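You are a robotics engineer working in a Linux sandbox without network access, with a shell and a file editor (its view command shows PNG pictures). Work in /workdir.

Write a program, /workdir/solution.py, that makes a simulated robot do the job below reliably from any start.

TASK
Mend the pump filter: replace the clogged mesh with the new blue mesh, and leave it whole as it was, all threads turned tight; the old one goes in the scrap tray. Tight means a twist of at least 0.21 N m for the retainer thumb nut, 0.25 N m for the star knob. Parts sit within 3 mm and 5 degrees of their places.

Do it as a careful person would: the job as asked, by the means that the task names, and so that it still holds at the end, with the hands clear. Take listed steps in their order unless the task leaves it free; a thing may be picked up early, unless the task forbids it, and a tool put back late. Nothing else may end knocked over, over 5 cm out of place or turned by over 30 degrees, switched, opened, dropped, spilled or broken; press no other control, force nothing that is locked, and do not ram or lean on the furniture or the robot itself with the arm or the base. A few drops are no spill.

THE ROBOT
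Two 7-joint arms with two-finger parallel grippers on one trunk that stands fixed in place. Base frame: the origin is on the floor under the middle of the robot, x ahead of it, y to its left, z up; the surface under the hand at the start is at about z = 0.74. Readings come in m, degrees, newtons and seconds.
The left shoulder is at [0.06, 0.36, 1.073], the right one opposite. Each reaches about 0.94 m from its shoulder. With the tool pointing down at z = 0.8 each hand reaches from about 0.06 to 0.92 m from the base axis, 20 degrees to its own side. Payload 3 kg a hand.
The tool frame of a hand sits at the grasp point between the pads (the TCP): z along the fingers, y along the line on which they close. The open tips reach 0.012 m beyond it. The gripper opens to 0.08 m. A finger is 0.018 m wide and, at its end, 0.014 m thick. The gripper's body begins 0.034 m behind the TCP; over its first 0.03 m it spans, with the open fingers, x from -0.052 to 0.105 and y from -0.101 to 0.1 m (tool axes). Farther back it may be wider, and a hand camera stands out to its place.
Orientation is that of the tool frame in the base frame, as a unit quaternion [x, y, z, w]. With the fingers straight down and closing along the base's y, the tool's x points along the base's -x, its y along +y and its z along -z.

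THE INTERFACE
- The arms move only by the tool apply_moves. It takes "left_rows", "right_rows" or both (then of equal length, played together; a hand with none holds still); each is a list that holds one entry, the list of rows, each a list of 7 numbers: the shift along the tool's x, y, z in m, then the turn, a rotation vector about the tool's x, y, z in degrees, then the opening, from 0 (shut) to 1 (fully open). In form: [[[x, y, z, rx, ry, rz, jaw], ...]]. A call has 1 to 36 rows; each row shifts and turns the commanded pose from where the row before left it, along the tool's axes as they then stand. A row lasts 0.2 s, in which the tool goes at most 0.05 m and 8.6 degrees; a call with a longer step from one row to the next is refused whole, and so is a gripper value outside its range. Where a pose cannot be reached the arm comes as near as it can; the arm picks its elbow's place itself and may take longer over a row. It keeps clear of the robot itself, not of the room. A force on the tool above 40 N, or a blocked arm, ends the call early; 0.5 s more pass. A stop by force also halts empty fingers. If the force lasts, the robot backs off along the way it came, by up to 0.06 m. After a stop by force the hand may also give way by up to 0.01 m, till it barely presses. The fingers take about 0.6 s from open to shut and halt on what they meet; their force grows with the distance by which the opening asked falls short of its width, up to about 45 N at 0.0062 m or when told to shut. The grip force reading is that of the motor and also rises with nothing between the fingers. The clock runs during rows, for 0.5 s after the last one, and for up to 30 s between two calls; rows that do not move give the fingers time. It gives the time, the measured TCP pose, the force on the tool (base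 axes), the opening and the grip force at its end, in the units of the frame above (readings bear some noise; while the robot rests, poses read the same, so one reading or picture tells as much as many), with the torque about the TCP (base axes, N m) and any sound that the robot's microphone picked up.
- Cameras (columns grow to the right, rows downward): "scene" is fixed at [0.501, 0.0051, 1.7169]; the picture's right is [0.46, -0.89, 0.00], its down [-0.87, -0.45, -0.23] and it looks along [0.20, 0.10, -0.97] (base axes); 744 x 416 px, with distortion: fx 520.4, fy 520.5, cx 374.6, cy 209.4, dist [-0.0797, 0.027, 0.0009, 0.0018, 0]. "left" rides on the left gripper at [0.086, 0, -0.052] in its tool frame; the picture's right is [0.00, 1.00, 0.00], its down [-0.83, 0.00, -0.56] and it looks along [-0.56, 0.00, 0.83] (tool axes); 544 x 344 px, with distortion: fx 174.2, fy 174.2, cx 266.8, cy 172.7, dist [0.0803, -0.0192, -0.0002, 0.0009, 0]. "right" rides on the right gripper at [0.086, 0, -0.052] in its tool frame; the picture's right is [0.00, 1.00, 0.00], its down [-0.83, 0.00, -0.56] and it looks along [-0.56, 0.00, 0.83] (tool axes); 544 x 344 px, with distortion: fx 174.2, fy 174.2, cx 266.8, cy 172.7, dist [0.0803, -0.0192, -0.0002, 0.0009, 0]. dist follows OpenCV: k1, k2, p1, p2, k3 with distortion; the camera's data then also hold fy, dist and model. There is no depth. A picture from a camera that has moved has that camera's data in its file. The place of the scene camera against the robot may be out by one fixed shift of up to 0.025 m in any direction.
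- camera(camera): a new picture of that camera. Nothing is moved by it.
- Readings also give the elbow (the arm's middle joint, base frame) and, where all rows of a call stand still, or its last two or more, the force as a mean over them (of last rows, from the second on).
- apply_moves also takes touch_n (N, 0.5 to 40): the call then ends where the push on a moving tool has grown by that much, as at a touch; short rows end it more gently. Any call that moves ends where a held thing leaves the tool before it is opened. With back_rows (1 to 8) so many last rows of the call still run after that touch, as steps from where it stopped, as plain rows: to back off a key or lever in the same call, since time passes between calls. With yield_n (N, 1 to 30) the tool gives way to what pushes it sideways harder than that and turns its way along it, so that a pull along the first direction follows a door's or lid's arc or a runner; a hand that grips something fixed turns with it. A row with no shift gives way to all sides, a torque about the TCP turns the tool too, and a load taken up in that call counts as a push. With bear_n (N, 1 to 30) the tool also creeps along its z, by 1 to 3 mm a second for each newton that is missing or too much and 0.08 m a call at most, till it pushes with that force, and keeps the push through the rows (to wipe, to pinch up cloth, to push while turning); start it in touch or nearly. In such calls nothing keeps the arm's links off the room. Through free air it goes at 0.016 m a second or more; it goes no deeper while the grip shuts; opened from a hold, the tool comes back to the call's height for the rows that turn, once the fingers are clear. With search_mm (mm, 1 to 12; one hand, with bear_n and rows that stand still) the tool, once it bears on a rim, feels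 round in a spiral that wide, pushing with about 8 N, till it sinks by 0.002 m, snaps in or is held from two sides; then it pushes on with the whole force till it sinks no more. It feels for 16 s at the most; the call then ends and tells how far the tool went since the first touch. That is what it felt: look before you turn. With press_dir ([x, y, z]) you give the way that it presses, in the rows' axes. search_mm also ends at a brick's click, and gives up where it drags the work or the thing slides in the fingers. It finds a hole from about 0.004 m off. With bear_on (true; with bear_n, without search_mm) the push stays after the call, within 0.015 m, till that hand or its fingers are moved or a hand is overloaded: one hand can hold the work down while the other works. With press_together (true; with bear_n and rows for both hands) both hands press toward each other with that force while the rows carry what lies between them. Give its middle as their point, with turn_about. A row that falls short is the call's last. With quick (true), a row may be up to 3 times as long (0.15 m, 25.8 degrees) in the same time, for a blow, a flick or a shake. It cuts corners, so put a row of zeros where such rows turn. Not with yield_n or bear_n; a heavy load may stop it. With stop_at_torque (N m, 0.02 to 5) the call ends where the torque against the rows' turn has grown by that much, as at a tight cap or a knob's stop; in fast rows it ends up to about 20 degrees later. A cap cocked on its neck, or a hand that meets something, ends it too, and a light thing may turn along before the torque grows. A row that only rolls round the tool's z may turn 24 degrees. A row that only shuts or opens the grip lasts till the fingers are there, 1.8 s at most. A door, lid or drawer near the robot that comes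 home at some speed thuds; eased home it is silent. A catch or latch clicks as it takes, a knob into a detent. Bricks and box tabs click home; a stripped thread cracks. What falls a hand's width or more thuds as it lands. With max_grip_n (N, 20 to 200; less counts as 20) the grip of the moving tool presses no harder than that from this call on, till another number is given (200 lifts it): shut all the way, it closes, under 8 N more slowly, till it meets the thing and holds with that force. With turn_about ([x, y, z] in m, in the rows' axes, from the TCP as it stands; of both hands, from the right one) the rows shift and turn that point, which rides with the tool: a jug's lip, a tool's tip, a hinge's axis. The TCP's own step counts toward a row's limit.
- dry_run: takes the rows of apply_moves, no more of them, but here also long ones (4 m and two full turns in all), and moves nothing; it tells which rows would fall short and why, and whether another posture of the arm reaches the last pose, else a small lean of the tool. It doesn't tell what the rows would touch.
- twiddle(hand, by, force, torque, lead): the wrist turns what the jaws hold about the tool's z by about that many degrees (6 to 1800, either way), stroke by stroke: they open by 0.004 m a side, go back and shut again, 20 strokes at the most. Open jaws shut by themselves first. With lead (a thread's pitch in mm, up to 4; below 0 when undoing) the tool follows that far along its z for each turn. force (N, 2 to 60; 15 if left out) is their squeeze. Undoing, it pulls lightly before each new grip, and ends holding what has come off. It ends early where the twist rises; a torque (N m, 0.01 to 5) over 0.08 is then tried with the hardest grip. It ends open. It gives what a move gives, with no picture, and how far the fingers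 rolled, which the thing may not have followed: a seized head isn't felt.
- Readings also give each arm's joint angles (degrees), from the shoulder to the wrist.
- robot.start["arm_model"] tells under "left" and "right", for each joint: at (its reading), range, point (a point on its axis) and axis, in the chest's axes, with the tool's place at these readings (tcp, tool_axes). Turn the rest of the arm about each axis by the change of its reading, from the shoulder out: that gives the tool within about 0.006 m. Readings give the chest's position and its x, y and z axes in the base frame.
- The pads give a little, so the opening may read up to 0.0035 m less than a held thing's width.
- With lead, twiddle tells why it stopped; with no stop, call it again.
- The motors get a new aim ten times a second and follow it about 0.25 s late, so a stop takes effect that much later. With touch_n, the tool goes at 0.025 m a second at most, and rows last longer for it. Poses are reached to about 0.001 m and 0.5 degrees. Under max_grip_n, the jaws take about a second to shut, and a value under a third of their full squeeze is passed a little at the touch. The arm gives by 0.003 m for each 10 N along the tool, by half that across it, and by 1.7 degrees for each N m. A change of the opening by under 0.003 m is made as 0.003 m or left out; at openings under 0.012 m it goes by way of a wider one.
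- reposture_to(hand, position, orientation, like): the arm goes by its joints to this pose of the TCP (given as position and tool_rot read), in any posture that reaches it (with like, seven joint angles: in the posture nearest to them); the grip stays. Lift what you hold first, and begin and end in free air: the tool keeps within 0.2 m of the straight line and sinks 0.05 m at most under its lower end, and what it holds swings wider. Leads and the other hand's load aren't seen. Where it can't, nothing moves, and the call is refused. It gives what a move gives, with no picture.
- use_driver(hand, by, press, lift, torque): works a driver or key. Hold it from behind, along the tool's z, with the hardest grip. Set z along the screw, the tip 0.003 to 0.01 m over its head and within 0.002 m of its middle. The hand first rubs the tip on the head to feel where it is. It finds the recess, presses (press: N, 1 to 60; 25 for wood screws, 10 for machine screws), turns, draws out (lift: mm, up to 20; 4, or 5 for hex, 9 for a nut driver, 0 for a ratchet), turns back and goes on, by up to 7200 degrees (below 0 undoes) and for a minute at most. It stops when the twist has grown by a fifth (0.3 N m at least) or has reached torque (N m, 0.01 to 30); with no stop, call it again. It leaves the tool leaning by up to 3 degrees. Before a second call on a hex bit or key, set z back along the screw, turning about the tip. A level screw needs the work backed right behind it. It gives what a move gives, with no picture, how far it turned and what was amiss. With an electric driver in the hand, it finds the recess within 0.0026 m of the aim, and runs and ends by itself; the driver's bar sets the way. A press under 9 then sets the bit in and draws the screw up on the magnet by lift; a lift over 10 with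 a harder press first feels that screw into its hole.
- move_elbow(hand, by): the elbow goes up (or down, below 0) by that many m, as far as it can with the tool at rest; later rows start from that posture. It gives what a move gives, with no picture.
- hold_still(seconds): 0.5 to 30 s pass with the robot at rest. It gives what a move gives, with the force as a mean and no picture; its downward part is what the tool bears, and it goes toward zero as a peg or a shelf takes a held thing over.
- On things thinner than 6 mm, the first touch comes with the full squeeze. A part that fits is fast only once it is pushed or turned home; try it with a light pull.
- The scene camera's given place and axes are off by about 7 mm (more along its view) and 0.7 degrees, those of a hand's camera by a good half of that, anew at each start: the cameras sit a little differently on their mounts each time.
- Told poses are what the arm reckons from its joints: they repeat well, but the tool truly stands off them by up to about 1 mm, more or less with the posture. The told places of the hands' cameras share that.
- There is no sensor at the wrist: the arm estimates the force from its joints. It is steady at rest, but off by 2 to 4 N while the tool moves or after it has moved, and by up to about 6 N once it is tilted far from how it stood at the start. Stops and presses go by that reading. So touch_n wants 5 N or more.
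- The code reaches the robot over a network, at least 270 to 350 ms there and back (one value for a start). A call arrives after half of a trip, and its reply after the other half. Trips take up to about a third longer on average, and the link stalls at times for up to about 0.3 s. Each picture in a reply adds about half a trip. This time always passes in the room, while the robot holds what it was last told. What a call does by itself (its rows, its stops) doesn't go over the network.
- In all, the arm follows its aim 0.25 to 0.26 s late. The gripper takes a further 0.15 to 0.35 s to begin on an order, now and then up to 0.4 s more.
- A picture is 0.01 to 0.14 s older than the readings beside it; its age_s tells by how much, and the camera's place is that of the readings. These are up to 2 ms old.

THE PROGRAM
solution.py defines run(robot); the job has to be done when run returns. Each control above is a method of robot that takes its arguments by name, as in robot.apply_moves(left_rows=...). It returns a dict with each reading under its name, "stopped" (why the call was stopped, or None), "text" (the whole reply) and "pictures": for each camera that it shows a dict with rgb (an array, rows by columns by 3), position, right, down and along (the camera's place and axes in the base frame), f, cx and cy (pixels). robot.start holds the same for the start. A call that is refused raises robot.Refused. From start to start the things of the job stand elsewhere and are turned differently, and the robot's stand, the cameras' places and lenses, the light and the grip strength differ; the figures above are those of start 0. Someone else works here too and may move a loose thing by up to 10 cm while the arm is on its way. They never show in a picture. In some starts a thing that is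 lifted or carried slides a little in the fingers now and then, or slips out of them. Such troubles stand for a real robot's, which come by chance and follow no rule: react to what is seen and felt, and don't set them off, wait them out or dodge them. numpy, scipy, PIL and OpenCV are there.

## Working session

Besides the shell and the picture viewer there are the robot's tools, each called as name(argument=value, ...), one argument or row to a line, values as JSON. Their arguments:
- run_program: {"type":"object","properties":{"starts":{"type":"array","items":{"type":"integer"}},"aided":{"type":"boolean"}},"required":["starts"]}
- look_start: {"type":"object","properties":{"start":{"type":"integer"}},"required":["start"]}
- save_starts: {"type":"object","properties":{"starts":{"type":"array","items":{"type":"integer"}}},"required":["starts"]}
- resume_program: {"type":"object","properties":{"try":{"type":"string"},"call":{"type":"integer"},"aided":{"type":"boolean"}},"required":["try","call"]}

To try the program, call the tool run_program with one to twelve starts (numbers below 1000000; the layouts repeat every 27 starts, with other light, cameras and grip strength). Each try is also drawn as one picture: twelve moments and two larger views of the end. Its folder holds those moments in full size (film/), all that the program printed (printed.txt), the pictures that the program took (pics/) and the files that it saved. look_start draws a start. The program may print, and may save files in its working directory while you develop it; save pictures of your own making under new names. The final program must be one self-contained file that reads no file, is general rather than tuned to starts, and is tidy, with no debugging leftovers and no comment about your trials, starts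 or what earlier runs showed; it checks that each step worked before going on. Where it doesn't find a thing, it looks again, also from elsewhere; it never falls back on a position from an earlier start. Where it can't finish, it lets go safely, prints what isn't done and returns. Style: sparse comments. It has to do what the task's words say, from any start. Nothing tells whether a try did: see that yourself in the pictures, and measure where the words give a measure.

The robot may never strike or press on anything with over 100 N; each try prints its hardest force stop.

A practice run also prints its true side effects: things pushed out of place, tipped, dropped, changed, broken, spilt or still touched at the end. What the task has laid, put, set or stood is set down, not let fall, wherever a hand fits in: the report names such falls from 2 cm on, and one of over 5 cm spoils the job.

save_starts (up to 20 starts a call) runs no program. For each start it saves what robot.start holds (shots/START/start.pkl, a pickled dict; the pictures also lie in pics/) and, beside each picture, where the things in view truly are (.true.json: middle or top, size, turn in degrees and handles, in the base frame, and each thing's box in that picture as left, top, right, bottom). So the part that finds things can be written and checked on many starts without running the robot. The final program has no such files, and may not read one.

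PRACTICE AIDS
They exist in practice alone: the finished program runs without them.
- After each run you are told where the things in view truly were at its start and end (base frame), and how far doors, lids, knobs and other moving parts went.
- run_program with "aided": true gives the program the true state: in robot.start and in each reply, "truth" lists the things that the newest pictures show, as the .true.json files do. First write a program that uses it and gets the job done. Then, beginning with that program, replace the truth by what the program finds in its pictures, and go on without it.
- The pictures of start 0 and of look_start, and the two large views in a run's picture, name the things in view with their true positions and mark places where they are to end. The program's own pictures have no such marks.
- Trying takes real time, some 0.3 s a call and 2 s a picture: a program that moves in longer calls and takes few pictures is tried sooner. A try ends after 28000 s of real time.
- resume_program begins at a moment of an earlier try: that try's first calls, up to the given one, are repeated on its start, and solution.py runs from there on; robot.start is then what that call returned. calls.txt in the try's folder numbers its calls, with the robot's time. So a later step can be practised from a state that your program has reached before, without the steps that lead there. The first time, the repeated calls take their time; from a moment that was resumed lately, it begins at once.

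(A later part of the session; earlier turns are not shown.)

View /workdir/tmp/m1.png

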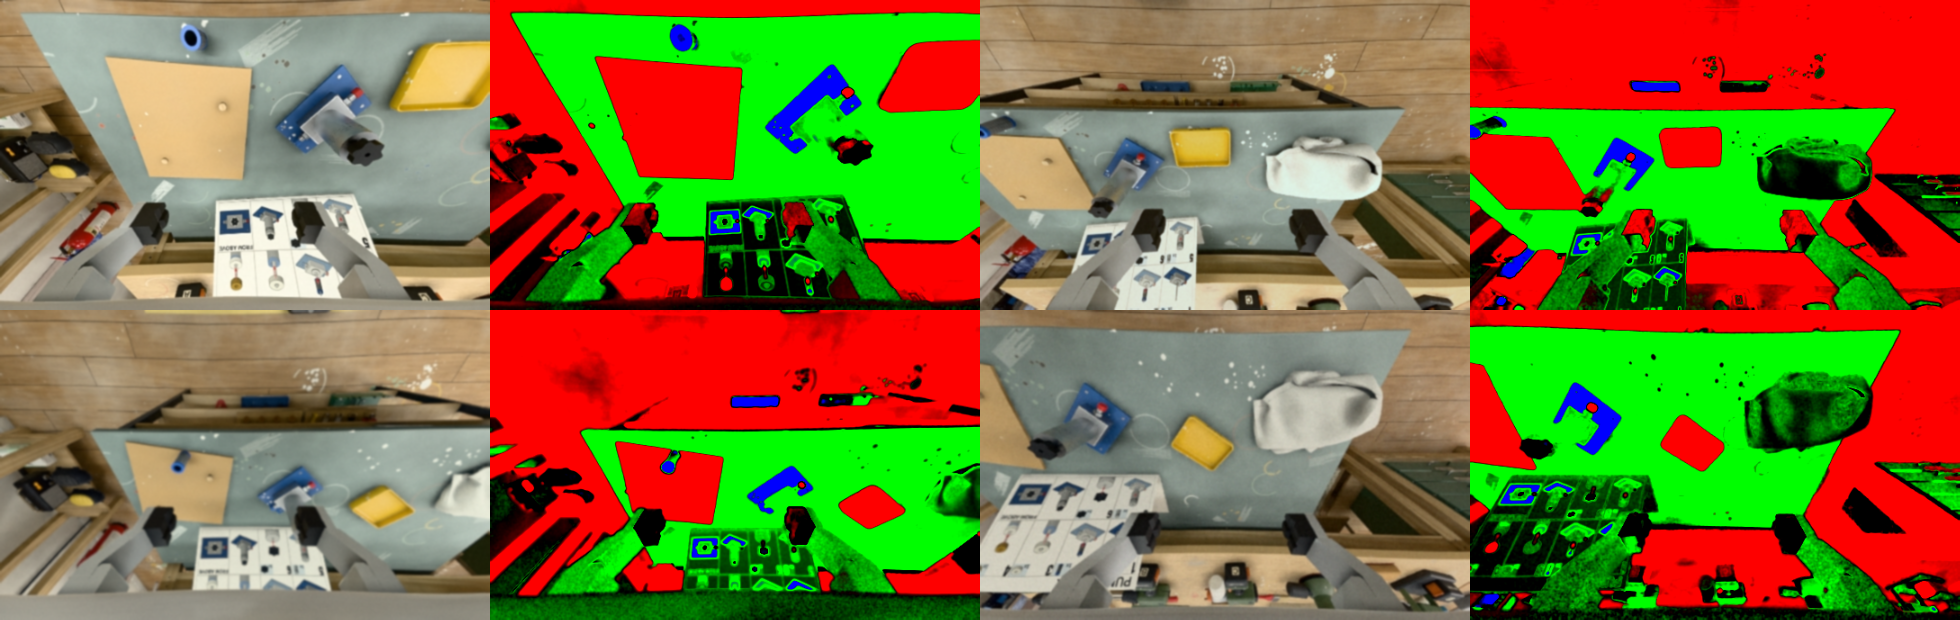

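```bash
cd /workdir && wc -l src/*.py && cat src/a_base.py src/b_vision.py
```

```text
  131 src/a_base.py
  241 src/b_vision.py
  184 src/c_parts.py
  167 src/d_arm.py
  210 src/e_scene.py
  489 src/f_job.py
 1422 total
"""Mend the pump filter: strip its stud, swap the mesh, build it up again and tighten the threads.

Lengths are in metres and angles in degrees. A pose is a 4 x 4 matrix in the base frame. A part's
frame lies at its middle, with z along its axis towards its top.
"""
from contextlib import suppress
from dataclasses import dataclass
from itertools import chain

import cv2
import numpy as np
from scipy.spatial.transform import Rotation

TABLE = 0.74
BOARD_TOP = TABLE + 0.008
PLATE_TOP = TABLE + 0.008
BODY_TOP = TABLE + 0.041
STUD_TOP = TABLE + 0.154
TRAY_FLOOR = TABLE + 0.004
TRAY_RIM = TABLE + 0.025
PLATE, BODY, BOARD, TRAY = (0.0803, 0.0553), (0.0417, 0.0337), (0.13, 0.14), (0.075, 0.055)  # half sizes
UP = np.array([0.0, 0.0, 1.0])
DOWN = np.diag([-1.0, 1.0, -1.0])


class Mishap(Exception):
    """A step went wrong in a way that a fresh look may mend."""


class Slip(Mishap):
    """A part has left the fingers."""


@dataclass(frozen=True)
class Part:
    name: str
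    colour: str
    radius: float
    bore: float   # radius of the hole in its top
    length: float
    side: float   # length at the full radius, from the top; the rest is a hub
    foot: float   # height of its underside in the built filter
    two_ended: bool = False
    pitch: float = 0.0

    @property
    def seat(self):
        return self.foot + self.length / 2


KNOB = Part("star knob", "dark", 0.0205, 0.0027, 0.019, 0.0123, TABLE + 0.140, pitch=0.001)
BOWL = Part("bowl", "pale", 0.0262, 0.0029, 0.099, 0.099, BODY_TOP)
NUT = Part("thumb nut", "brass", 0.0136, 0.0036, 0.014, 0.0096, TABLE + 0.115, pitch=0.00125)
RETAINER = Part("retainer", "pale", 0.0162, 0.0038, 0.010, 0.010, TABLE + 0.105, two_ended=True)
OLD_MESH = Part("clogged mesh", "rust", 0.014, 0.0085, 0.058, 0.058, TABLE + 0.047, two_ended=True)
NEW_MESH = Part("blue mesh", "blue", 0.014, 0.0085, 0.058, 0.058, TABLE + 0.047, two_ended=True)


def turns(vectors):
    return Rotation.from_rotvec(vectors, degrees=True).as_matrix()


def turn(*vector):
    return turns(vector)


def turn_vector(matrix):
    return Rotation.from_matrix(matrix).as_rotvec(degrees=True)


def pose(position=(0, 0, 0), rotation=np.eye(3)):
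    """One pose, or a stack of them."""
    matrix = np.tile(np.eye(4), np.broadcast_shapes(np.shape(position)[:-1], rotation.shape[:-2]) + (1, 1))
    matrix[..., :3, :3], matrix[..., :3, 3] = rotation, position
    return matrix


def flat(x, y, z=0.0, yaw=0.0):
    return pose((x, y, z), turn(0, 0, yaw))


def shifted(frame, x=0.0, y=0.0, z=0.0):
    return pose((x, y, z)) @ frame


def apply(frames, points):
    return points @ np.swapaxes(frames[..., :3, :3], -1, -2) + frames[..., None, :3, 3]


def grid(*axes):
    return np.stack(np.meshgrid(*axes, indexing="ij"), -1).reshape(-1, len(axes))


def span(half, step):
    count = int(round(half / step))
    return np.arange(-count, count + 1) * step


def circle(radius, z, count=24):
    angle = np.arange(count) * 2 * np.pi / count
    return np.stack([radius * np.cos(angle), radius * np.sin(angle), np.full(count, z)], -1)


def drum(radius, low, high):
    return np.vstack([circle(radius, low), circle(radius, high)])


def box(half, low, high):
    return grid((-half[0], half[0]), (-half[1], half[1]), (low, high))


def unit(vectors):
    return vectors / (np.linalg.norm(vectors, axis=-1, keepdims=True) + 1e-12)


def angle_between(a, b):
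    return np.degrees(np.arctan2(np.linalg.norm(np.cross(a, b), axis=-1), a @ b))


def bearing(vector):
    return np.degrees(np.arctan2(vector[..., 1], vector[..., 0]))


def offset(a, b):
    """Shift and turn from one pose to another, along the base's axes."""
    return b[:3, 3] - a[:3, 3], turn_vector(b[:3, :3] @ a[:3, :3].T)


def distance(a, b):
    """Distance between two poses, seen from above."""
    return np.linalg.norm(a[..., :2, 3] - b[..., :2, 3], axis=-1)


# ---------------------------------------------------------------- pictures

PLATE_CONTRAST = np.array([-1.2, -0.2, 0.8])  # weights of log red, green and blue
TABLE_COLOUR = np.array([0.91, 1.0, 0.935])


def ramp(value, middle, width):
    return np.clip((value - middle) / width, -1, 1)


class View:
    """A hand camera's picture, with colour and edge maps and the camera's corrected pose."""

    def __init__(self, picture, hand, opening, mount, balance):
        self.hand = hand
        self.told = pose(picture["position"], np.array([picture[k] for k in ("right", "down", "along")]).T)
        self.focal = np.array([picture["f"], picture.get("fy", picture["f"])])
        self.centre = np.array([picture["cx"], picture["cy"]])
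        self.lens = np.asarray(picture.get("dist", np.zeros(5)))
        self.mount(mount)

        self.rgb = cv2.GaussianBlur((picture["rgb"] * balance).astype(np.float32), (0, 0), 0.8)
        self.log = np.log(self.rgb + 25)
        red, green, blue = cv2.split(self.log)
        light = self.log.mean(2)
        greenish = (red < green) & (abs(blue - red) < 0.2) & (light > 4.4)
        light = light - np.median(light[greenish] if greenish.sum() > 2000 else light)
        black = ramp(light, -0.7, -0.25)
        plain = np.maximum(ramp(abs(blue - red), 0.27, -0.1), black)
        dx, dy = (cv2.Sobel(self.log, -1, *order, scale=1 / 8) for order in ((1, 0), (0, 1)))
        xx, xy, yy = (dx * dx).sum(2), (dx * dy).sum(2), (dy * dy).sum(2)
        self.direction = ((xx - yy) + 2j * xy) / (xx + yy + 0.04 ** 2)
        spot = cv2.morphologyEx(light, cv2.MORPH_BLACKHAT, np.ones((13, 13), np.uint8))
        self.colour = {
            "blue": ramp(blue - red, 0.27, 0.12),
            "tan": np.minimum(ramp(red - blue, 0.24, 0.1), ramp(red - green, 0.04, 0.05)),
            "brass": np.minimum(ramp(red - blue, 0.22, 0.1), ramp(red - green, 0.33, -0.08)),
            "rust": ramp(red - green, 0.28, 0.1),
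            "dark": np.minimum(ramp(light, 0.0, -0.25), plain),
            "glossy": np.minimum(np.maximum(ramp(light, 0.0, -0.25), 0.3), plain),
            "pale": np.minimum(ramp(light, -0.05, 0.2), plain),
            "metal": ramp(blue - red, 0.25, -0.1) * 0.5,
            "hole": cv2.dilate(np.maximum(ramp(spot, 0.3, 0.15), black), None),
            "edge": cv2.dilate(ramp(np.sqrt(xx + yy), 0.05, 0.03), None),
            "table": np.minimum.reduce([ramp(red - green, 0.01, -0.03), ramp(abs(light + 0.15), 0.45, -0.1),
                                        ramp(abs(blue - red), 0.22, -0.1)]),
        }

        self.clear = np.zeros(light.shape, np.uint8)
        self.clear[3:-3, 3:-3] = 1
        self.hide(apply(hand, grid((0.018, -0.02), span(0.1, 0.02), (-0.034, -0.05))))
        for side in (-1, 1):
            for inner, outer, front, back in ((0.0, 0.014, 0.012, -0.011), (0.009, 0.03, -0.004, -0.034)):
                across = side * (opening / 2 + np.array([inner, outer]))
                self.hide(apply(hand, grid((-0.009, 0.009), across, (front, back))), margin=2)

    def mount(self, error):
        self.error = error
        self.frame = self.told @ pose(error[:3], turn(*error[3:6]))

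    def project(self, points):
        local = (points - self.frame[:3, 3]) @ self.frame[:3, :3]
        depth = np.maximum(local[..., 2], 1e-4)
        x, y = local[..., 0] / depth, local[..., 1] / depth
        k1, k2, p1, p2, k3 = self.lens
        r2 = np.minimum(x * x + y * y, 3.6)
        gain = 1 + r2 * (k1 + r2 * (k2 + r2 * k3)) + 2 * (p1 * y + p2 * x)
        return np.stack([x * gain + p2 * r2, y * gain + p1 * r2], -1).clip(-20, 20) * self.focal + self.centre

    def hide(self, points, margin=3, mask=None):
        """Mask the outline of a convex solid."""
        mask = self.clear if mask is None else mask
        hull = cv2.convexHull(self.project(points).round().astype(np.int32))
        cv2.fillConvexPoly(mask, hull, 0)
        cv2.polylines(mask, [hull], True, 0, 2 * margin - 1)
        return mask

    def read(self, image, pixels):
        index = pixels.round().astype(int)
        return image[index[..., 1].clip(0, len(image) - 1), index[..., 0].clip(0, image.shape[1] - 1)]

    def trace(self, points, tangents):
        """Pixels and unit normals of contour points."""
        pixels = self.project(points)
        along = self.project(points + 1e-4 * tangents) - pixels
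        return pixels, unit(along[..., ::-1] * (1, -1))

    def snap(self, pixels, normals, reach, channel):
        """Offset along each normal to the strongest edge near by, and the edge's strength."""
        steps = span(reach + 1, 0.5)
        line = (pixels[:, None] + steps[:, None] * normals[:, None]).astype(np.float32)
        profile = cv2.remap(self.log, line[..., 0], line[..., 1], cv2.INTER_CUBIC)
        slope = profile[:, 2:] - profile[:, :-2]
        strength = np.linalg.norm(slope, axis=2) if channel is None else abs(slope @ channel)
        steps = steps[1:-1]
        peak = (strength[:, 1:-1] >= strength[:, :-2]) & (strength[:, 1:-1] > strength[:, 2:])
        worth = peak * strength[:, 1:-1] * np.exp(-0.5 * (steps[1:-1] / reach) ** 2)
        rows, best = np.arange(len(pixels)), worth.argmax(1) + 1
        before, at, after = (strength[rows, best + k] for k in (-1, 0, 1))
        fine = 0.25 * (after - before) / np.maximum(2 * at - before - after, 1e-6)
        return steps[best] + fine.clip(-0.5, 0.5), at * peak[rows, best - 1]


def white_balance(view):
    """Gains of red, green and blue that give the table its own colour."""
    pixels = view.project(grid(np.arange(0.66, 0.88, 0.005), span(0.3, 0.005), [TABLE]))
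    colours = view.read(view.rgb, pixels[view.read(view.clear, pixels) > 0]) + 1
    casts, cast = np.log(colours / colours[:, 1:2] / TABLE_COLOUR), np.zeros(3)
    for width in (0.3, 0.15, 0.08):
        near = abs(casts - cast).max(1) < width
        cast = np.median(casts[near], 0) if near.any() else cast
    return np.exp(-cast)


def fit_edges(views, contours, start, spread, reaches, channel=None):
    """Fit parameters so that contours(parameters, view) lie on edges in the pictures.

    contours gives pixels, normals and a weight for each point; spread is the uncertainty of start.
    Returns the parameters and the share of the visible contour that lies on an edge.
    """
    start, spread = np.asarray(start, float), np.asarray(spread, float)
    state, share = np.zeros(len(start)), 0.0

    def measure(trial):
        found = [contours(start + trial * spread, view) for view in views]
        return [np.concatenate(column) for column in zip(*found)], found

    for reach in reaches:
        (pixels, normals, weights), found = measure(state)
        snapped = [view.snap(f[0], f[1], reach, channel) for view, f in zip(views, found)]
        offsets, strengths = (np.concatenate(column) for column in zip(*snapped))
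        trust = weights * strengths ** 2 / (strengths ** 2 + 0.03 ** 2)
        slopes = np.array([((measure(state + 0.01 * axis)[0][0] - pixels) * normals).sum(1) / 0.01
                           for axis in np.eye(len(start))]).T
        step = np.zeros(len(start))
        for _ in range(4):
            weighted = slopes.T * (trust / (1 + ((offsets - slopes @ step) / (0.3 * reach)) ** 2))
            step = np.linalg.solve(weighted @ slopes + np.eye(len(start)), weighted @ offsets - state)
        state = state + step
        on_edge = (abs(offsets - slopes @ step) < 0.8) & (strengths > 0.02)
        share = (weights * on_edge).sum() / max(weights.sum(), 20)
    return start + state * spread, share


def find_pattern(views, height, fields, yaws, farthest):
    """Best place and score of a flat pattern of fields (colour, half sizes, shift in x, weight).

    Each field leaves out what the fields before it cover.
    """
    cell = 0.004
    xs, ys = np.arange(0.3, 1.25, cell), np.arange(-0.9, 0.9, cell)
    pixels = [view.project(grid(xs, ys, (height,))) for view in views]
    clear = np.array([view.read(view.clear, p) for view, p in zip(views, pixels)], np.float32)
    clear /= np.maximum(clear.sum(0), 1)
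    images = [(clear * [view.read(view.colour[field[0]], p) for view, p in zip(views, pixels)]).sum(0)
              for field in fields]
    side = span(max(np.hypot(half[0] + shift, half[1]) for _, half, shift, _ in fields), cell)
    best = (None, -np.inf)
    for yaw in yaws:
        local = grid(side, side) @ turn(0, 0, yaw)[:2, :2]
        score, taken = 0.0, np.zeros(len(local), bool)
        for image, (_, half, shift, weight) in zip(images, fields):
            inside = (abs(local - (shift, 0)) < half).all(1) & ~taken
            taken |= inside
            if weight:
                kernel = (inside * weight / inside.sum()).reshape(len(side), -1)
                score += cv2.filter2D(image.reshape(len(xs), -1), -1, kernel, borderType=cv2.BORDER_CONSTANT)
        i, j = np.unravel_index(score[xs < farthest].argmax(), score.shape)
        if score[i, j] > best[1]:
            best = (flat(xs[i], ys[j], 0, yaw), score[i, j])
    return best


def find_fixture(views, name):
    """Place of the block, board or tray: a rectangle of its colour with table all round, or None."""
    colour, height, half, hollow, border, farthest = {
        "block": ("blue", PLATE_TOP, PLATE, (0.05, 0.036), 0.016, 0.93),
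        "board": ("tan", BOARD_TOP, BOARD, (0.1, 0.11), 0.02, 1.05),
        "tray": ("tan", (TABLE + TRAY_RIM) / 2, TRAY, (0.04, 0.02), 0.035, 1.05),
    }[name]
    fields = [(colour, hollow, 0, 0), (colour, half, 0, 0.5), ("table", np.add(half, border), 0, 0.5)]
    place, score = find_pattern(views, height, fields, range(-90, 90, 3), farthest)
    LOG("fixture", name, place[:2, 3], round(bearing(place[:3, 0])), "%.2f" % score)  #DBG
    return place if score > 0.25 else None


# ---------------------------------------------------------------- the filter block

def block_contours(block, view, swell, masks, mark):
    """The outline of the blue plate, the rim of the bright body and the mark: a circle on the stud."""
    eye = apply(np.linalg.inv(block), view.frame[None, :3, 3])[0]
    points, tangents, kinds = [], [], []
    for kind, (half, z) in enumerate(((PLATE, PLATE_TOP), (BODY, BODY_TOP - 0.002))):
        for normal in np.array([(1, 0, 0), (0, 1, 0), (-1, 0, 0), (0, -1, 0)]):
            tangent = np.cross(UP, normal)
            out, along = abs(normal[:2]) @ half, abs(tangent[:2]) @ half
            steps = span(along - 0.006, 0.004)
            drop = swell[2] if kind == 0 and eye @ normal > out else 0.0
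            points.append(normal * (out + swell[kind]) + steps[:, None] * tangent + (z - drop) * UP)
            tangents += [tangent] * len(steps)
            kinds += [kind] * len(steps)
    if mark:
        points.append(circle(mark[0] + swell[3], mark[1], 48))
        tangents += list(np.cross(UP, circle(1, 0, 48)))
        kinds += [2] * 48
    pixels, normals = view.trace(apply(block, np.vstack(points)), np.array(tangents) @ block[:3, :3].T)
    return pixels, normals, np.choose(kinds, [view.read(mask, pixels) for mask in masks]).astype(float)


def block_masks(block, view, column):
    body = view.hide(apply(block, drum(column, BODY_TOP, STUD_TOP + 0.005)), mask=view.clear.copy())
    plate = view.hide(apply(block, box(BODY, PLATE_TOP, BODY_TOP)), mask=body.copy())
    view.hide(apply(block, box((0.076, 0.011), PLATE_TOP + 0.008, BODY_TOP - 0.006)), mask=plate)
    for side in (-1, 1):
        view.hide(apply(block, box((0.008, 0.011), BODY_TOP - 0.02, BODY_TOP) + (side * 0.049, 0, 0)), mask=body)
    return plate, body, view.clear


def fit_block(views, block, column, mount=None, mark=None):
    """Refine the block's pose and, if one is given, the camera's mount error.

    column is the radius of what stands on the stud. Returns the pose, its score and the mount error.
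    """
    size = 7 if mount is None else 13
    values = np.r_[block[:2, 3], bearing(block[:3, 0]), 0, 0, 0.003, 0, np.zeros(6) if mount is None else mount][:size]
    spreads = np.r_[0.004, 0.004, 2.8, 0.0005, 0.0005, 0.003, 0.0005, [0.004] * 3, [0.5] * 3][:size]

    def contours(trial, view):
        if mount is not None:
            view.mount(trial[7:])
        return block_contours(flat(*trial[:2], 0, trial[2]), view, trial[3:7], masks[view], mark)

    for reaches in ((7, 5, 4), (3, 2, 1.5)):
        masks = {view: block_masks(block, view, column) for view in views}
        values, share = fit_edges(views, contours, values, spreads, reaches, PLATE_CONTRAST)
        block = flat(*values[:2], 0, values[2])
        for view in views:
            contours(values, view)
    return block, share, values[7:]
```

```bash
cd /workdir && cat src/c_parts.py src/d_arm.py
```

```text
# ---------------------------------------------------------------- the loose parts

LOBE_DEPTH, HUB_RADIUS, MOUTH_RADIUS, RING_WIDTH = 0.0045, 0.009, 0.022, 0.0055


def rings(part):
    """Circular edges as (radius, z, end that it lies on, whether the side shows it too)."""
    r, top = part.radius, part.length / 2
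    found = [(r, top, 1, True), (part.bore, top, 1, False), (r, top - part.side, -1, True),
             (MOUTH_RADIUS if part is BOWL else part.bore, -top, -1, False)]
    if part is KNOB:
        found.append((HUB_RADIUS, -top, -1, False))
    if part is NEW_MESH:
        found += [(r, end * (top - RING_WIDTH), 0, True) for end in (-1, 1)]
    return found


def eye_in(frames, view):
    return np.einsum("mi,mij->mj", view.frame[:3, 3] - frames[:, :3, 3], frames[:, :3, :3])


def on_side(eye, radius, heights, angles):
    """Points on a cylinder, at angles from the line that faces the eye."""
    angles = np.arctan2(eye[:, 1], eye[:, 0])[:, None] + angles + np.zeros_like(heights)
    return np.stack([radius * np.cos(angles), radius * np.sin(angles), heights + 0 * angles], -1)


def part_contours(part, frames, view):
    """Pixels, normals and weights of a part's edges for a stack of poses."""
    eye = eye_in(frames, view)
    points, tangents, weights = [], [], []
    for radius, z, end, sided in rings(part):
        ring = circle(radius, z, 36 if radius > 0.01 else 18)
        if part is KNOB and sided:
            ring[:, :2] *= 1 - LOBE_DEPTH / radius * np.sin(np.arange(36) * np.pi / 6)[:, None] ** 2
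        tangent = (np.roll(ring, -1, 0) - np.roll(ring, 1, 0)) / radius
        sight = unit(eye[:, None] - ring)
        by_side = ((sight * np.cross(tangent, UP)).sum(-1) > 0) & ((sight[..., :2] * ring[:, :2]).sum(-1) > 0)
        points.append(ring + 0 * sight)
        tangents.append(tangent + 0 * sight)
        weights.append((end * sight[..., 2] > 0.12) | (sided & by_side))
    if part is not KNOB:
        away = np.hypot(eye[:, 0], eye[:, 1])[:, None]
        heights = span(part.side / 2 - 0.003, 0.003) + (part.length - part.side) / 2
        for side in (-1, 1):
            points.append(on_side(eye, part.radius, heights, side * np.arccos(np.minimum(part.radius / away, 1))))
            tangents.append(UP + 0 * points[-1])
            weights.append(away + 0 * heights > 1.5 * part.radius)
    points, tangents, weights = (np.concatenate(column, 1) for column in (points, tangents, weights))
    pixels, normals = view.trace(apply(frames, points), tangents @ np.swapaxes(frames[:, :3, :3], 1, 2))
    return pixels, normals, (weights * view.read(view.clear, pixels)).astype(float)


def colour_score(part, frames, views):
    """How well the colours on a part agree with each pose, from -1 to 1."""
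    top, total, weight = part.length / 2, 0.0, 0.0
    wide = part.radius - (LOBE_DEPTH if part is KNOB else 0)
    all_round = np.arange(8) * np.pi / 4
    angles, heights = grid((-0.7, 0, 0.7), (-1, 1)).T
    for view in views:
        eye = eye_in(frames, view)
        end = np.sign(eye[:, 2:])
        end_on = (abs(eye[:, 2:]) - top) / np.linalg.norm(eye, axis=1, keepdims=True) > 0.3
        side_on = np.hypot(eye[:, :1], eye[:, 1:2]) > 0.4 * abs(eye[:, 2:])
        mouth = (end < 0) & (part is BOWL)
        face = on_side(eye, (wide + part.bore) / 2, end * top, all_round)
        side = on_side(eye, wide, top - part.side * (0.5 + 0.22 * heights), angles)
        patches = [
            (face, "glossy" if part is KNOB else part.colour, 1.0 * end_on * ~mouth),
            (on_side(eye, 0.3 * part.bore, end * top, all_round[::2]), "hole", 1.0 * end_on),
            (side, {NEW_MESH: "dark", BOWL: "metal"}.get(part, part.colour), min(top * 40, 1.2) * side_on),
            (on_side(eye, part.radius, np.cos(all_round).round() * -end * top, all_round), "edge", 0.8 * end ** 2),
        ]
        if part is NEW_MESH:
            patches.append((on_side(eye, wide, heights * (top - RING_WIDTH / 2), angles), "blue", 1.3 * side_on))
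        if part is BOWL:  # lying, it mirrors the ceiling
            along, across = grid(span(0.04, 0.02), (-0.3, 0.3)).T
            patches.append((on_side(eye, wide, along, across), "pale", 1.0 * side_on * lies(frames)[:, None]))
        for points, colour, weights in patches:
            pixels = view.project(apply(frames, points))
            weights = weights * view.read(view.clear, pixels)
            total += (weights * view.read(view.colour[colour], pixels)).sum(1)
            weight += weights.sum(1)
    return total / np.maximum(weight, 14)


def edge_score(part, frames, views):
    total, weight = 0.0, 0.0
    for view in views:
        pixels, normals, weights = part_contours(part, frames, view)
        wanted = (normals[..., 0] - 1j * normals[..., 1]) ** 2
        total += (weights * (view.read(view.direction, pixels) * wanted).real).sum(1)
        weight += weights.sum(1)
    return total / np.maximum(weight, 40)


def nudged(frame, steps):
    """The pose shifted and turned about its own origin, along the base's axes, for each of steps."""
    steps = np.atleast_2d(steps)
    return pose(frame[:3, 3] + steps[:, :3], turns(steps[:, 3:]) @ frame[:3, :3])


def around(frame, reach, swing=0):
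    """Poses near one that rests on something, shifted and turned on that surface."""
    return nudged(frame, grid(span(reach, 0.0015), span(reach, 0.0015), [0], [0], [0], span(swing, 3)))


def rank(part, options, views, count):
    """The poses that agree best by colour, and how well they agree by colour and edges."""
    colours = colour_score(part, options, views)
    kept = np.argsort(-colours)[:count]
    options, colours = options[kept], colours[kept]
    if part is KNOB:
        options = np.vstack([options @ flat(0, 0, 0, spin) for spin in range(0, 60, 12)])
        colours = np.tile(colours, 5)
    return options, edge_score(part, options, views) + 0.5 * colours


def fit_part(part, options, views, spread, axes=np.eye(3)):
    """The best of a stack of poses, refined, and its score. spread holds shifts and turns along axes."""
    options, scores = rank(part, options, views, 300)
    frame = options[scores.argmax()]

    def placed(values):
        return nudged(frame, np.r_[axes @ values[:3], axes @ values[3:6]]) @ flat(0, 0, 0, values[6])

    def contours(values, view):
        return [column[0] for column in part_contours(part, placed(values), view)]

    values, share = fit_edges(views, contours, np.zeros(7), np.r_[spread, 10 * (part is KNOB)], (2.5, 2, 1.5, 1.5))
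    frames = placed(values)
    return frames[0], (share + edge_score(part, frames, views)[0] + colour_score(part, frames, views)[0]) / 3


def lies(frame):
    return abs(frame[..., 2, 2]) < 0.7


def fit_resting(part, frame, views, reach):
    """Refine the pose of a part that rests level or, if that fits clearly better, with one side up on a step."""
    swing = 9 * lies(frame)
    level, score = fit_part(part, around(frame, reach, swing), views, (0.003, 0.003, 0.0003, 0, 0, swing))
    if len(views) < 2:
        return level, score
    step = BOARD_TOP - TABLE
    tilts = circle(np.degrees(step / max(part.length if swing else 2 * part.radius, 0.03)), 0, 8)
    options = np.vstack([around(option, 0.003) for option in nudged(level, np.c_[0 * tilts + step / 2 * UP, tilts])])
    tipped, tipped_score = fit_part(part, options, views, (0.003, 0.003, 0.002, 3, 3, swing))
    return (tipped, tipped_score - 0.04) if tipped_score - 0.04 > score else (level, score)


def attitudes(part, headings):
    """The ways in which a part can rest at the origin: upright, lying along each heading, upside down."""
    found = [flat(0, 0, part.length / 2)]
    found += [pose(part.radius * UP, turn(0, 0, heading) @ turn(0, 90, 0)) for heading in headings]
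    return found + [pose(part.length / 2 * UP, DOWN)] * (not part.two_ended)


def search_part(part, views, floor):
    """Likely poses of a part that rests on one of the floor's points, with their scores, best first."""
    near = np.zeros(len(floor), bool)
    for view in views:
        marked = (view.colour[part.colour] > 0) & (view.colour["edge"] > 0) if part is not BOWL else view.colour["edge"] > 0
        gaps = cv2.distanceTransform(1 - (marked * view.clear), cv2.DIST_L2, 3)
        pixels = view.project(floor + part.radius * UP)
        away = np.linalg.norm(floor - view.frame[:3, 3], axis=1)
        near |= ((view.read(gaps, pixels) * away / view.focal[0] < part.radius + part.length / 3)
                 & (view.read(view.clear, pixels) > 0) & (away < 0.45))
    if not near.any():
        return []
    best = []
    for attitude in attitudes(part, range(0, 180 if part.two_ended else 360, 15 if part.length > 0.03 else 30)):
        frames, scores = rank(part, pose(floor[near]) @ attitude, views, 500)
        for _ in range(4):
            best.append((scores.max() - 0.1 * lies(attitude), frames[scores.argmax()]))
            scores[distance(frames, best[-1][1]) < part.radius] = -1
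    found = []
    for _, frame in sorted(best, key=lambda item: -item[0]):
        if len(found) < 8 and not any(distance(frame, other) < part.radius and frame[:3, 2] @ other[:3, 2] > 0.8
                                      for other, _ in found):
            found.append(fit_resting(part, frame, views, 0.003))
    return sorted(found, key=lambda item: -item[1])


# ---------------------------------------------------------------- the arms

FULL_OPENING = 0.08
PLAY = 0.014  # how much wider than a part the fingers open
FLANGE, WRIST_OFFSET, UPPER_ARM, FOREARM, FOREARM_BEND = 0.207, 0.088, 0.3266, 0.3928, 12.1
ROLL_LOW, ROLL_HIGH, BEND_LOW = -200, 100, -31

# Points on the gripper's body, camera and wrist: x, y, z and radius
HAND_SHAPE = np.vstack([
    grid((-0.022, 0, 0.022), span(0.1, 0.02), [-0.034], [0]),
    grid((-0.034, 0.034), span(0.1, 0.025), [-0.065], [0]),
    grid([-0.052], (-0.02, 0, 0.02), [-0.05], [0]),
    grid((0.05, 0.075, 0.105), (-0.02, 0, 0.02), (-0.04, -0.07), [0]),
    grid([0], [0], (-0.13, -0.2), [0.055]),
])
FINGER_SHAPE = np.array([(0, 0.012), (0.014, 0.012), (0.02, -0.01), (0.03, -0.03)])  # outwards, z


class Arm:
    """An arm and its commanded pose. Its roll is the last joint's angle; its tilt leans it from plumb."""

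    def __init__(self, robot, side):
        self.robot, self.side, self.reading = robot, side, robot.start
        self.sign = 1 if side == "right" else -1
        self.shoulder = np.add(robot.start["chest position"], robot.start["arm_model"][side]["point"][0])
        self.rest = pose(self.shoulder + (0.36, -0.06 * self.sign, 0), DOWN)
        self.aim = self.pose
        self.opening = FULL_OPENING
        self.mount, self.calibrated, self.balance = np.zeros(6), False, np.ones(3)
        self.balance = white_balance(self.view(robot.start["pictures"][side]))
        self.load, self.load_pose = None, None
        self.haven = None  # a pose in which the load can be set down

    def read(self, name):
        return self.reading[f"{self.side}_{name}"]

    @property
    def pose(self):
        return pose(self.read("position"), Rotation.from_quat(self.read("tool_rot")).as_matrix())

    @property
    def roll(self):
        return self.angles(self.aim[None])[1][0]

    def outward(self, positions):
        return unit((positions - self.shoulder) * (1, 1, 0))

    def angles(self, poses):
        """Tilts and rolls of a stack of poses."""
        tilts = unit(np.cross(-UP, poses[:, :3, 2])) * angle_between(poses[:, :3, 2], -UP)[:, None]
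        yaws = bearing((turns(-tilts) @ poses[:, :3, :3] @ DOWN)[..., 0])
        return tilts, (self.sign * (bearing(self.outward(poses[:, :3, 3])) - yaws) + 230) % 360 - 230

    def compose(self, positions, tilts, rolls):
        yaws = bearing(self.outward(positions)) - self.sign * rolls
        return pose(positions, turns(tilts) @ turns(yaws[:, None] * UP) @ DOWN)

    def plumb(self, frame, roll):
        """The pose at a frame's origin with the fingers straight down."""
        return self.compose(frame[None, :3, 3], np.zeros((1, 3)), np.array([roll]))[0]

    def wrists(self, poses):
        flanges = poses[:, :3, 3] - FLANGE * poses[:, :3, 2]
        return flanges - WRIST_OFFSET * np.cross(poses[:, :3, 2], np.cross(UP, self.outward(flanges)))

    def slack(self, poses):
        """How far each pose lies within the arm's limits, a degree counting as a millimetre."""
        tilts, rolls = self.angles(poses)
        outward = self.outward(poses[:, :3, 3])
        line = self.wrists(poses) - self.shoulder
        length = np.linalg.norm(line, axis=1)
        cosine = (FOREARM ** 2 + length ** 2 - UPPER_ARM ** 2) / (2 * FOREARM * length)
        dip = np.degrees(np.arccos(cosine.clip(-1, 1)) - np.arcsin(line[:, 2] / length)) + FOREARM_BEND
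        lean = (tilts * np.cross(outward, UP)).sum(1)
        bend, aside = 90 - dip - lean, abs((tilts * outward).sum(1))
        swivel = np.degrees(np.arctan2(aside, bend)) * (aside > 6)
        spare = [bend - BEND_LOW, lean + 30, 52 - lean, 55 - swivel, 46 - aside,
                 rolls - swivel - ROLL_LOW + 5, ROLL_HIGH + 5 - rolls - swivel]
        return np.minimum(UPPER_ARM + FOREARM - 0.001 - length, np.min(spare, 0) / 1000)

    def outline(self, poses, opening):
        """Spheres that cover the hand and forearm at each pose, the fingertips first: middles and radii."""
        fingers = [(x, side * (opening / 2 + out), z) for out, z in FINGER_SHAPE
                   for side in (-1, 1) for x in (-0.009, 0.009)]
        wrists = self.wrists(poses)
        forearm = unit(UP * 0.8 - self.outward(wrists))
        points = np.hstack([apply(poses, np.vstack([fingers, HAND_SHAPE[:, :3]])),
                            np.stack([wrists + k * forearm for k in (0, 0.08)], 1)])
        return points, np.r_[np.zeros(len(fingers)), HAND_SHAPE[:, 3], 0.06, 0.06]

    def call(self, control, **arguments):
        """Run a control. Returns why it stopped, or an empty text."""
        self.reading = getattr(self.robot, control)(**arguments)
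        stopped = self.reading["stopped"] or ""
        if self.load and "left the tool" in stopped:
            self.aim = self.pose
            raise Slip(f"the {self.load.name} slipped out of the fingers")
        return stopped

    def play(self, rows, **options):
        """Run rows of shift, turn and opening. Returns whether a stop that was asked for ended them."""
        for first in range(0, len(rows), 36):
            batch = [[*map(float, row[:6]), float(row[6] / FULL_OPENING)] for row in rows[first:first + 36]]
            self.opening = batch[-1][6] * FULL_OPENING
            stopped = self.call("apply_moves", **{f"{self.side}_rows": [batch]}, **options)
            for row in batch:
                self.aim = self.aim @ pose(row[:3], turn(*row[3:6]))
            if "now the measured one" in self.reading["text"] or "bear_n" in options:
                self.aim = self.pose
            elif stopped:  # a touch, on a plumb line
                self.aim[2, 3] = self.pose[2, 3]
            if stopped and "asked" not in stopped and "search_mm" not in options:
                raise Mishap(stopped)
            if stopped:
                return True
        return False

    def rows(self, poses, step):
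        rows, last = [], self.aim
        for target in poses:
            change = np.linalg.inv(last) @ target
            shift, swing = change[:3, 3], turn_vector(change[:3, :3])
            only_rolls = np.linalg.norm(shift) < 1e-5 and np.linalg.norm(swing[:2]) < 1e-3
            count = int(max(np.linalg.norm(shift) / step, np.linalg.norm(swing) / (23.9 if only_rolls else 8.5))) + 1
            rows += [[*(shift / count) @ turn(*swing * k / count), *swing / count, self.opening] for k in range(count)]
            last = target
        return rows

    def move(self, target, step=0.02, **options):
        return self.play(self.rows([target], step), **options)

    def settle(self, target, within):
        """See that the arm is at a pose. Small errors come from friction, so the aim follows them only in part."""
        for tries_left in (2, 1, 0):
            shift, swing = offset(self.aim, self.pose)
            sideways = min(np.linalg.norm(shift[:2]) / 0.003, 1)
            believed = np.r_[shift * (sideways, sideways, 0.8), swing * min(np.linalg.norm(swing) / 1.2, 1)]
            self.aim = nudged(self.aim, believed)[0]
            miss, misturn = np.linalg.norm(offset(target, self.pose), axis=1)
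            if miss < (within if tries_left else 0.004) and misturn < 2.5:
                return
            if tries_left:
                self.move(target)
        raise Mishap(f"the {self.side} arm fell short of its aim")

    def set_opening(self, opening, **options):
        self.play([[0] * 6 + [opening]], **options)

    def let_go(self):
        self.load = None
        self.set_opening(min(self.read("gripper_width") + PLAY, FULL_OPENING))

    def turn_rows(self, angle, opening, advance=0.0, step=23.9):
        count = int(abs(angle) / step) + 1
        return [[0, 0, advance / count, 0, 0, angle / count, opening]] * count

    def twist(self, angle, torque, pitch):
        """Screw down what is between the fingers by at most an angle. Returns whether the torque was reached."""
        stopped = self.call("twiddle", hand=self.side, by=angle, force=40, torque=torque, lead=pitch * 1000)
        self.aim, self.opening = self.pose, min(self.read("gripper_width"), FULL_OPENING)
        return "torque asked" in stopped

    def view(self, picture=None):
        picture = picture or self.robot.camera(camera=self.side)["pictures"][self.side]
        return View(picture, self.pose, self.read("gripper_width"), self.mount, self.balance)
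```

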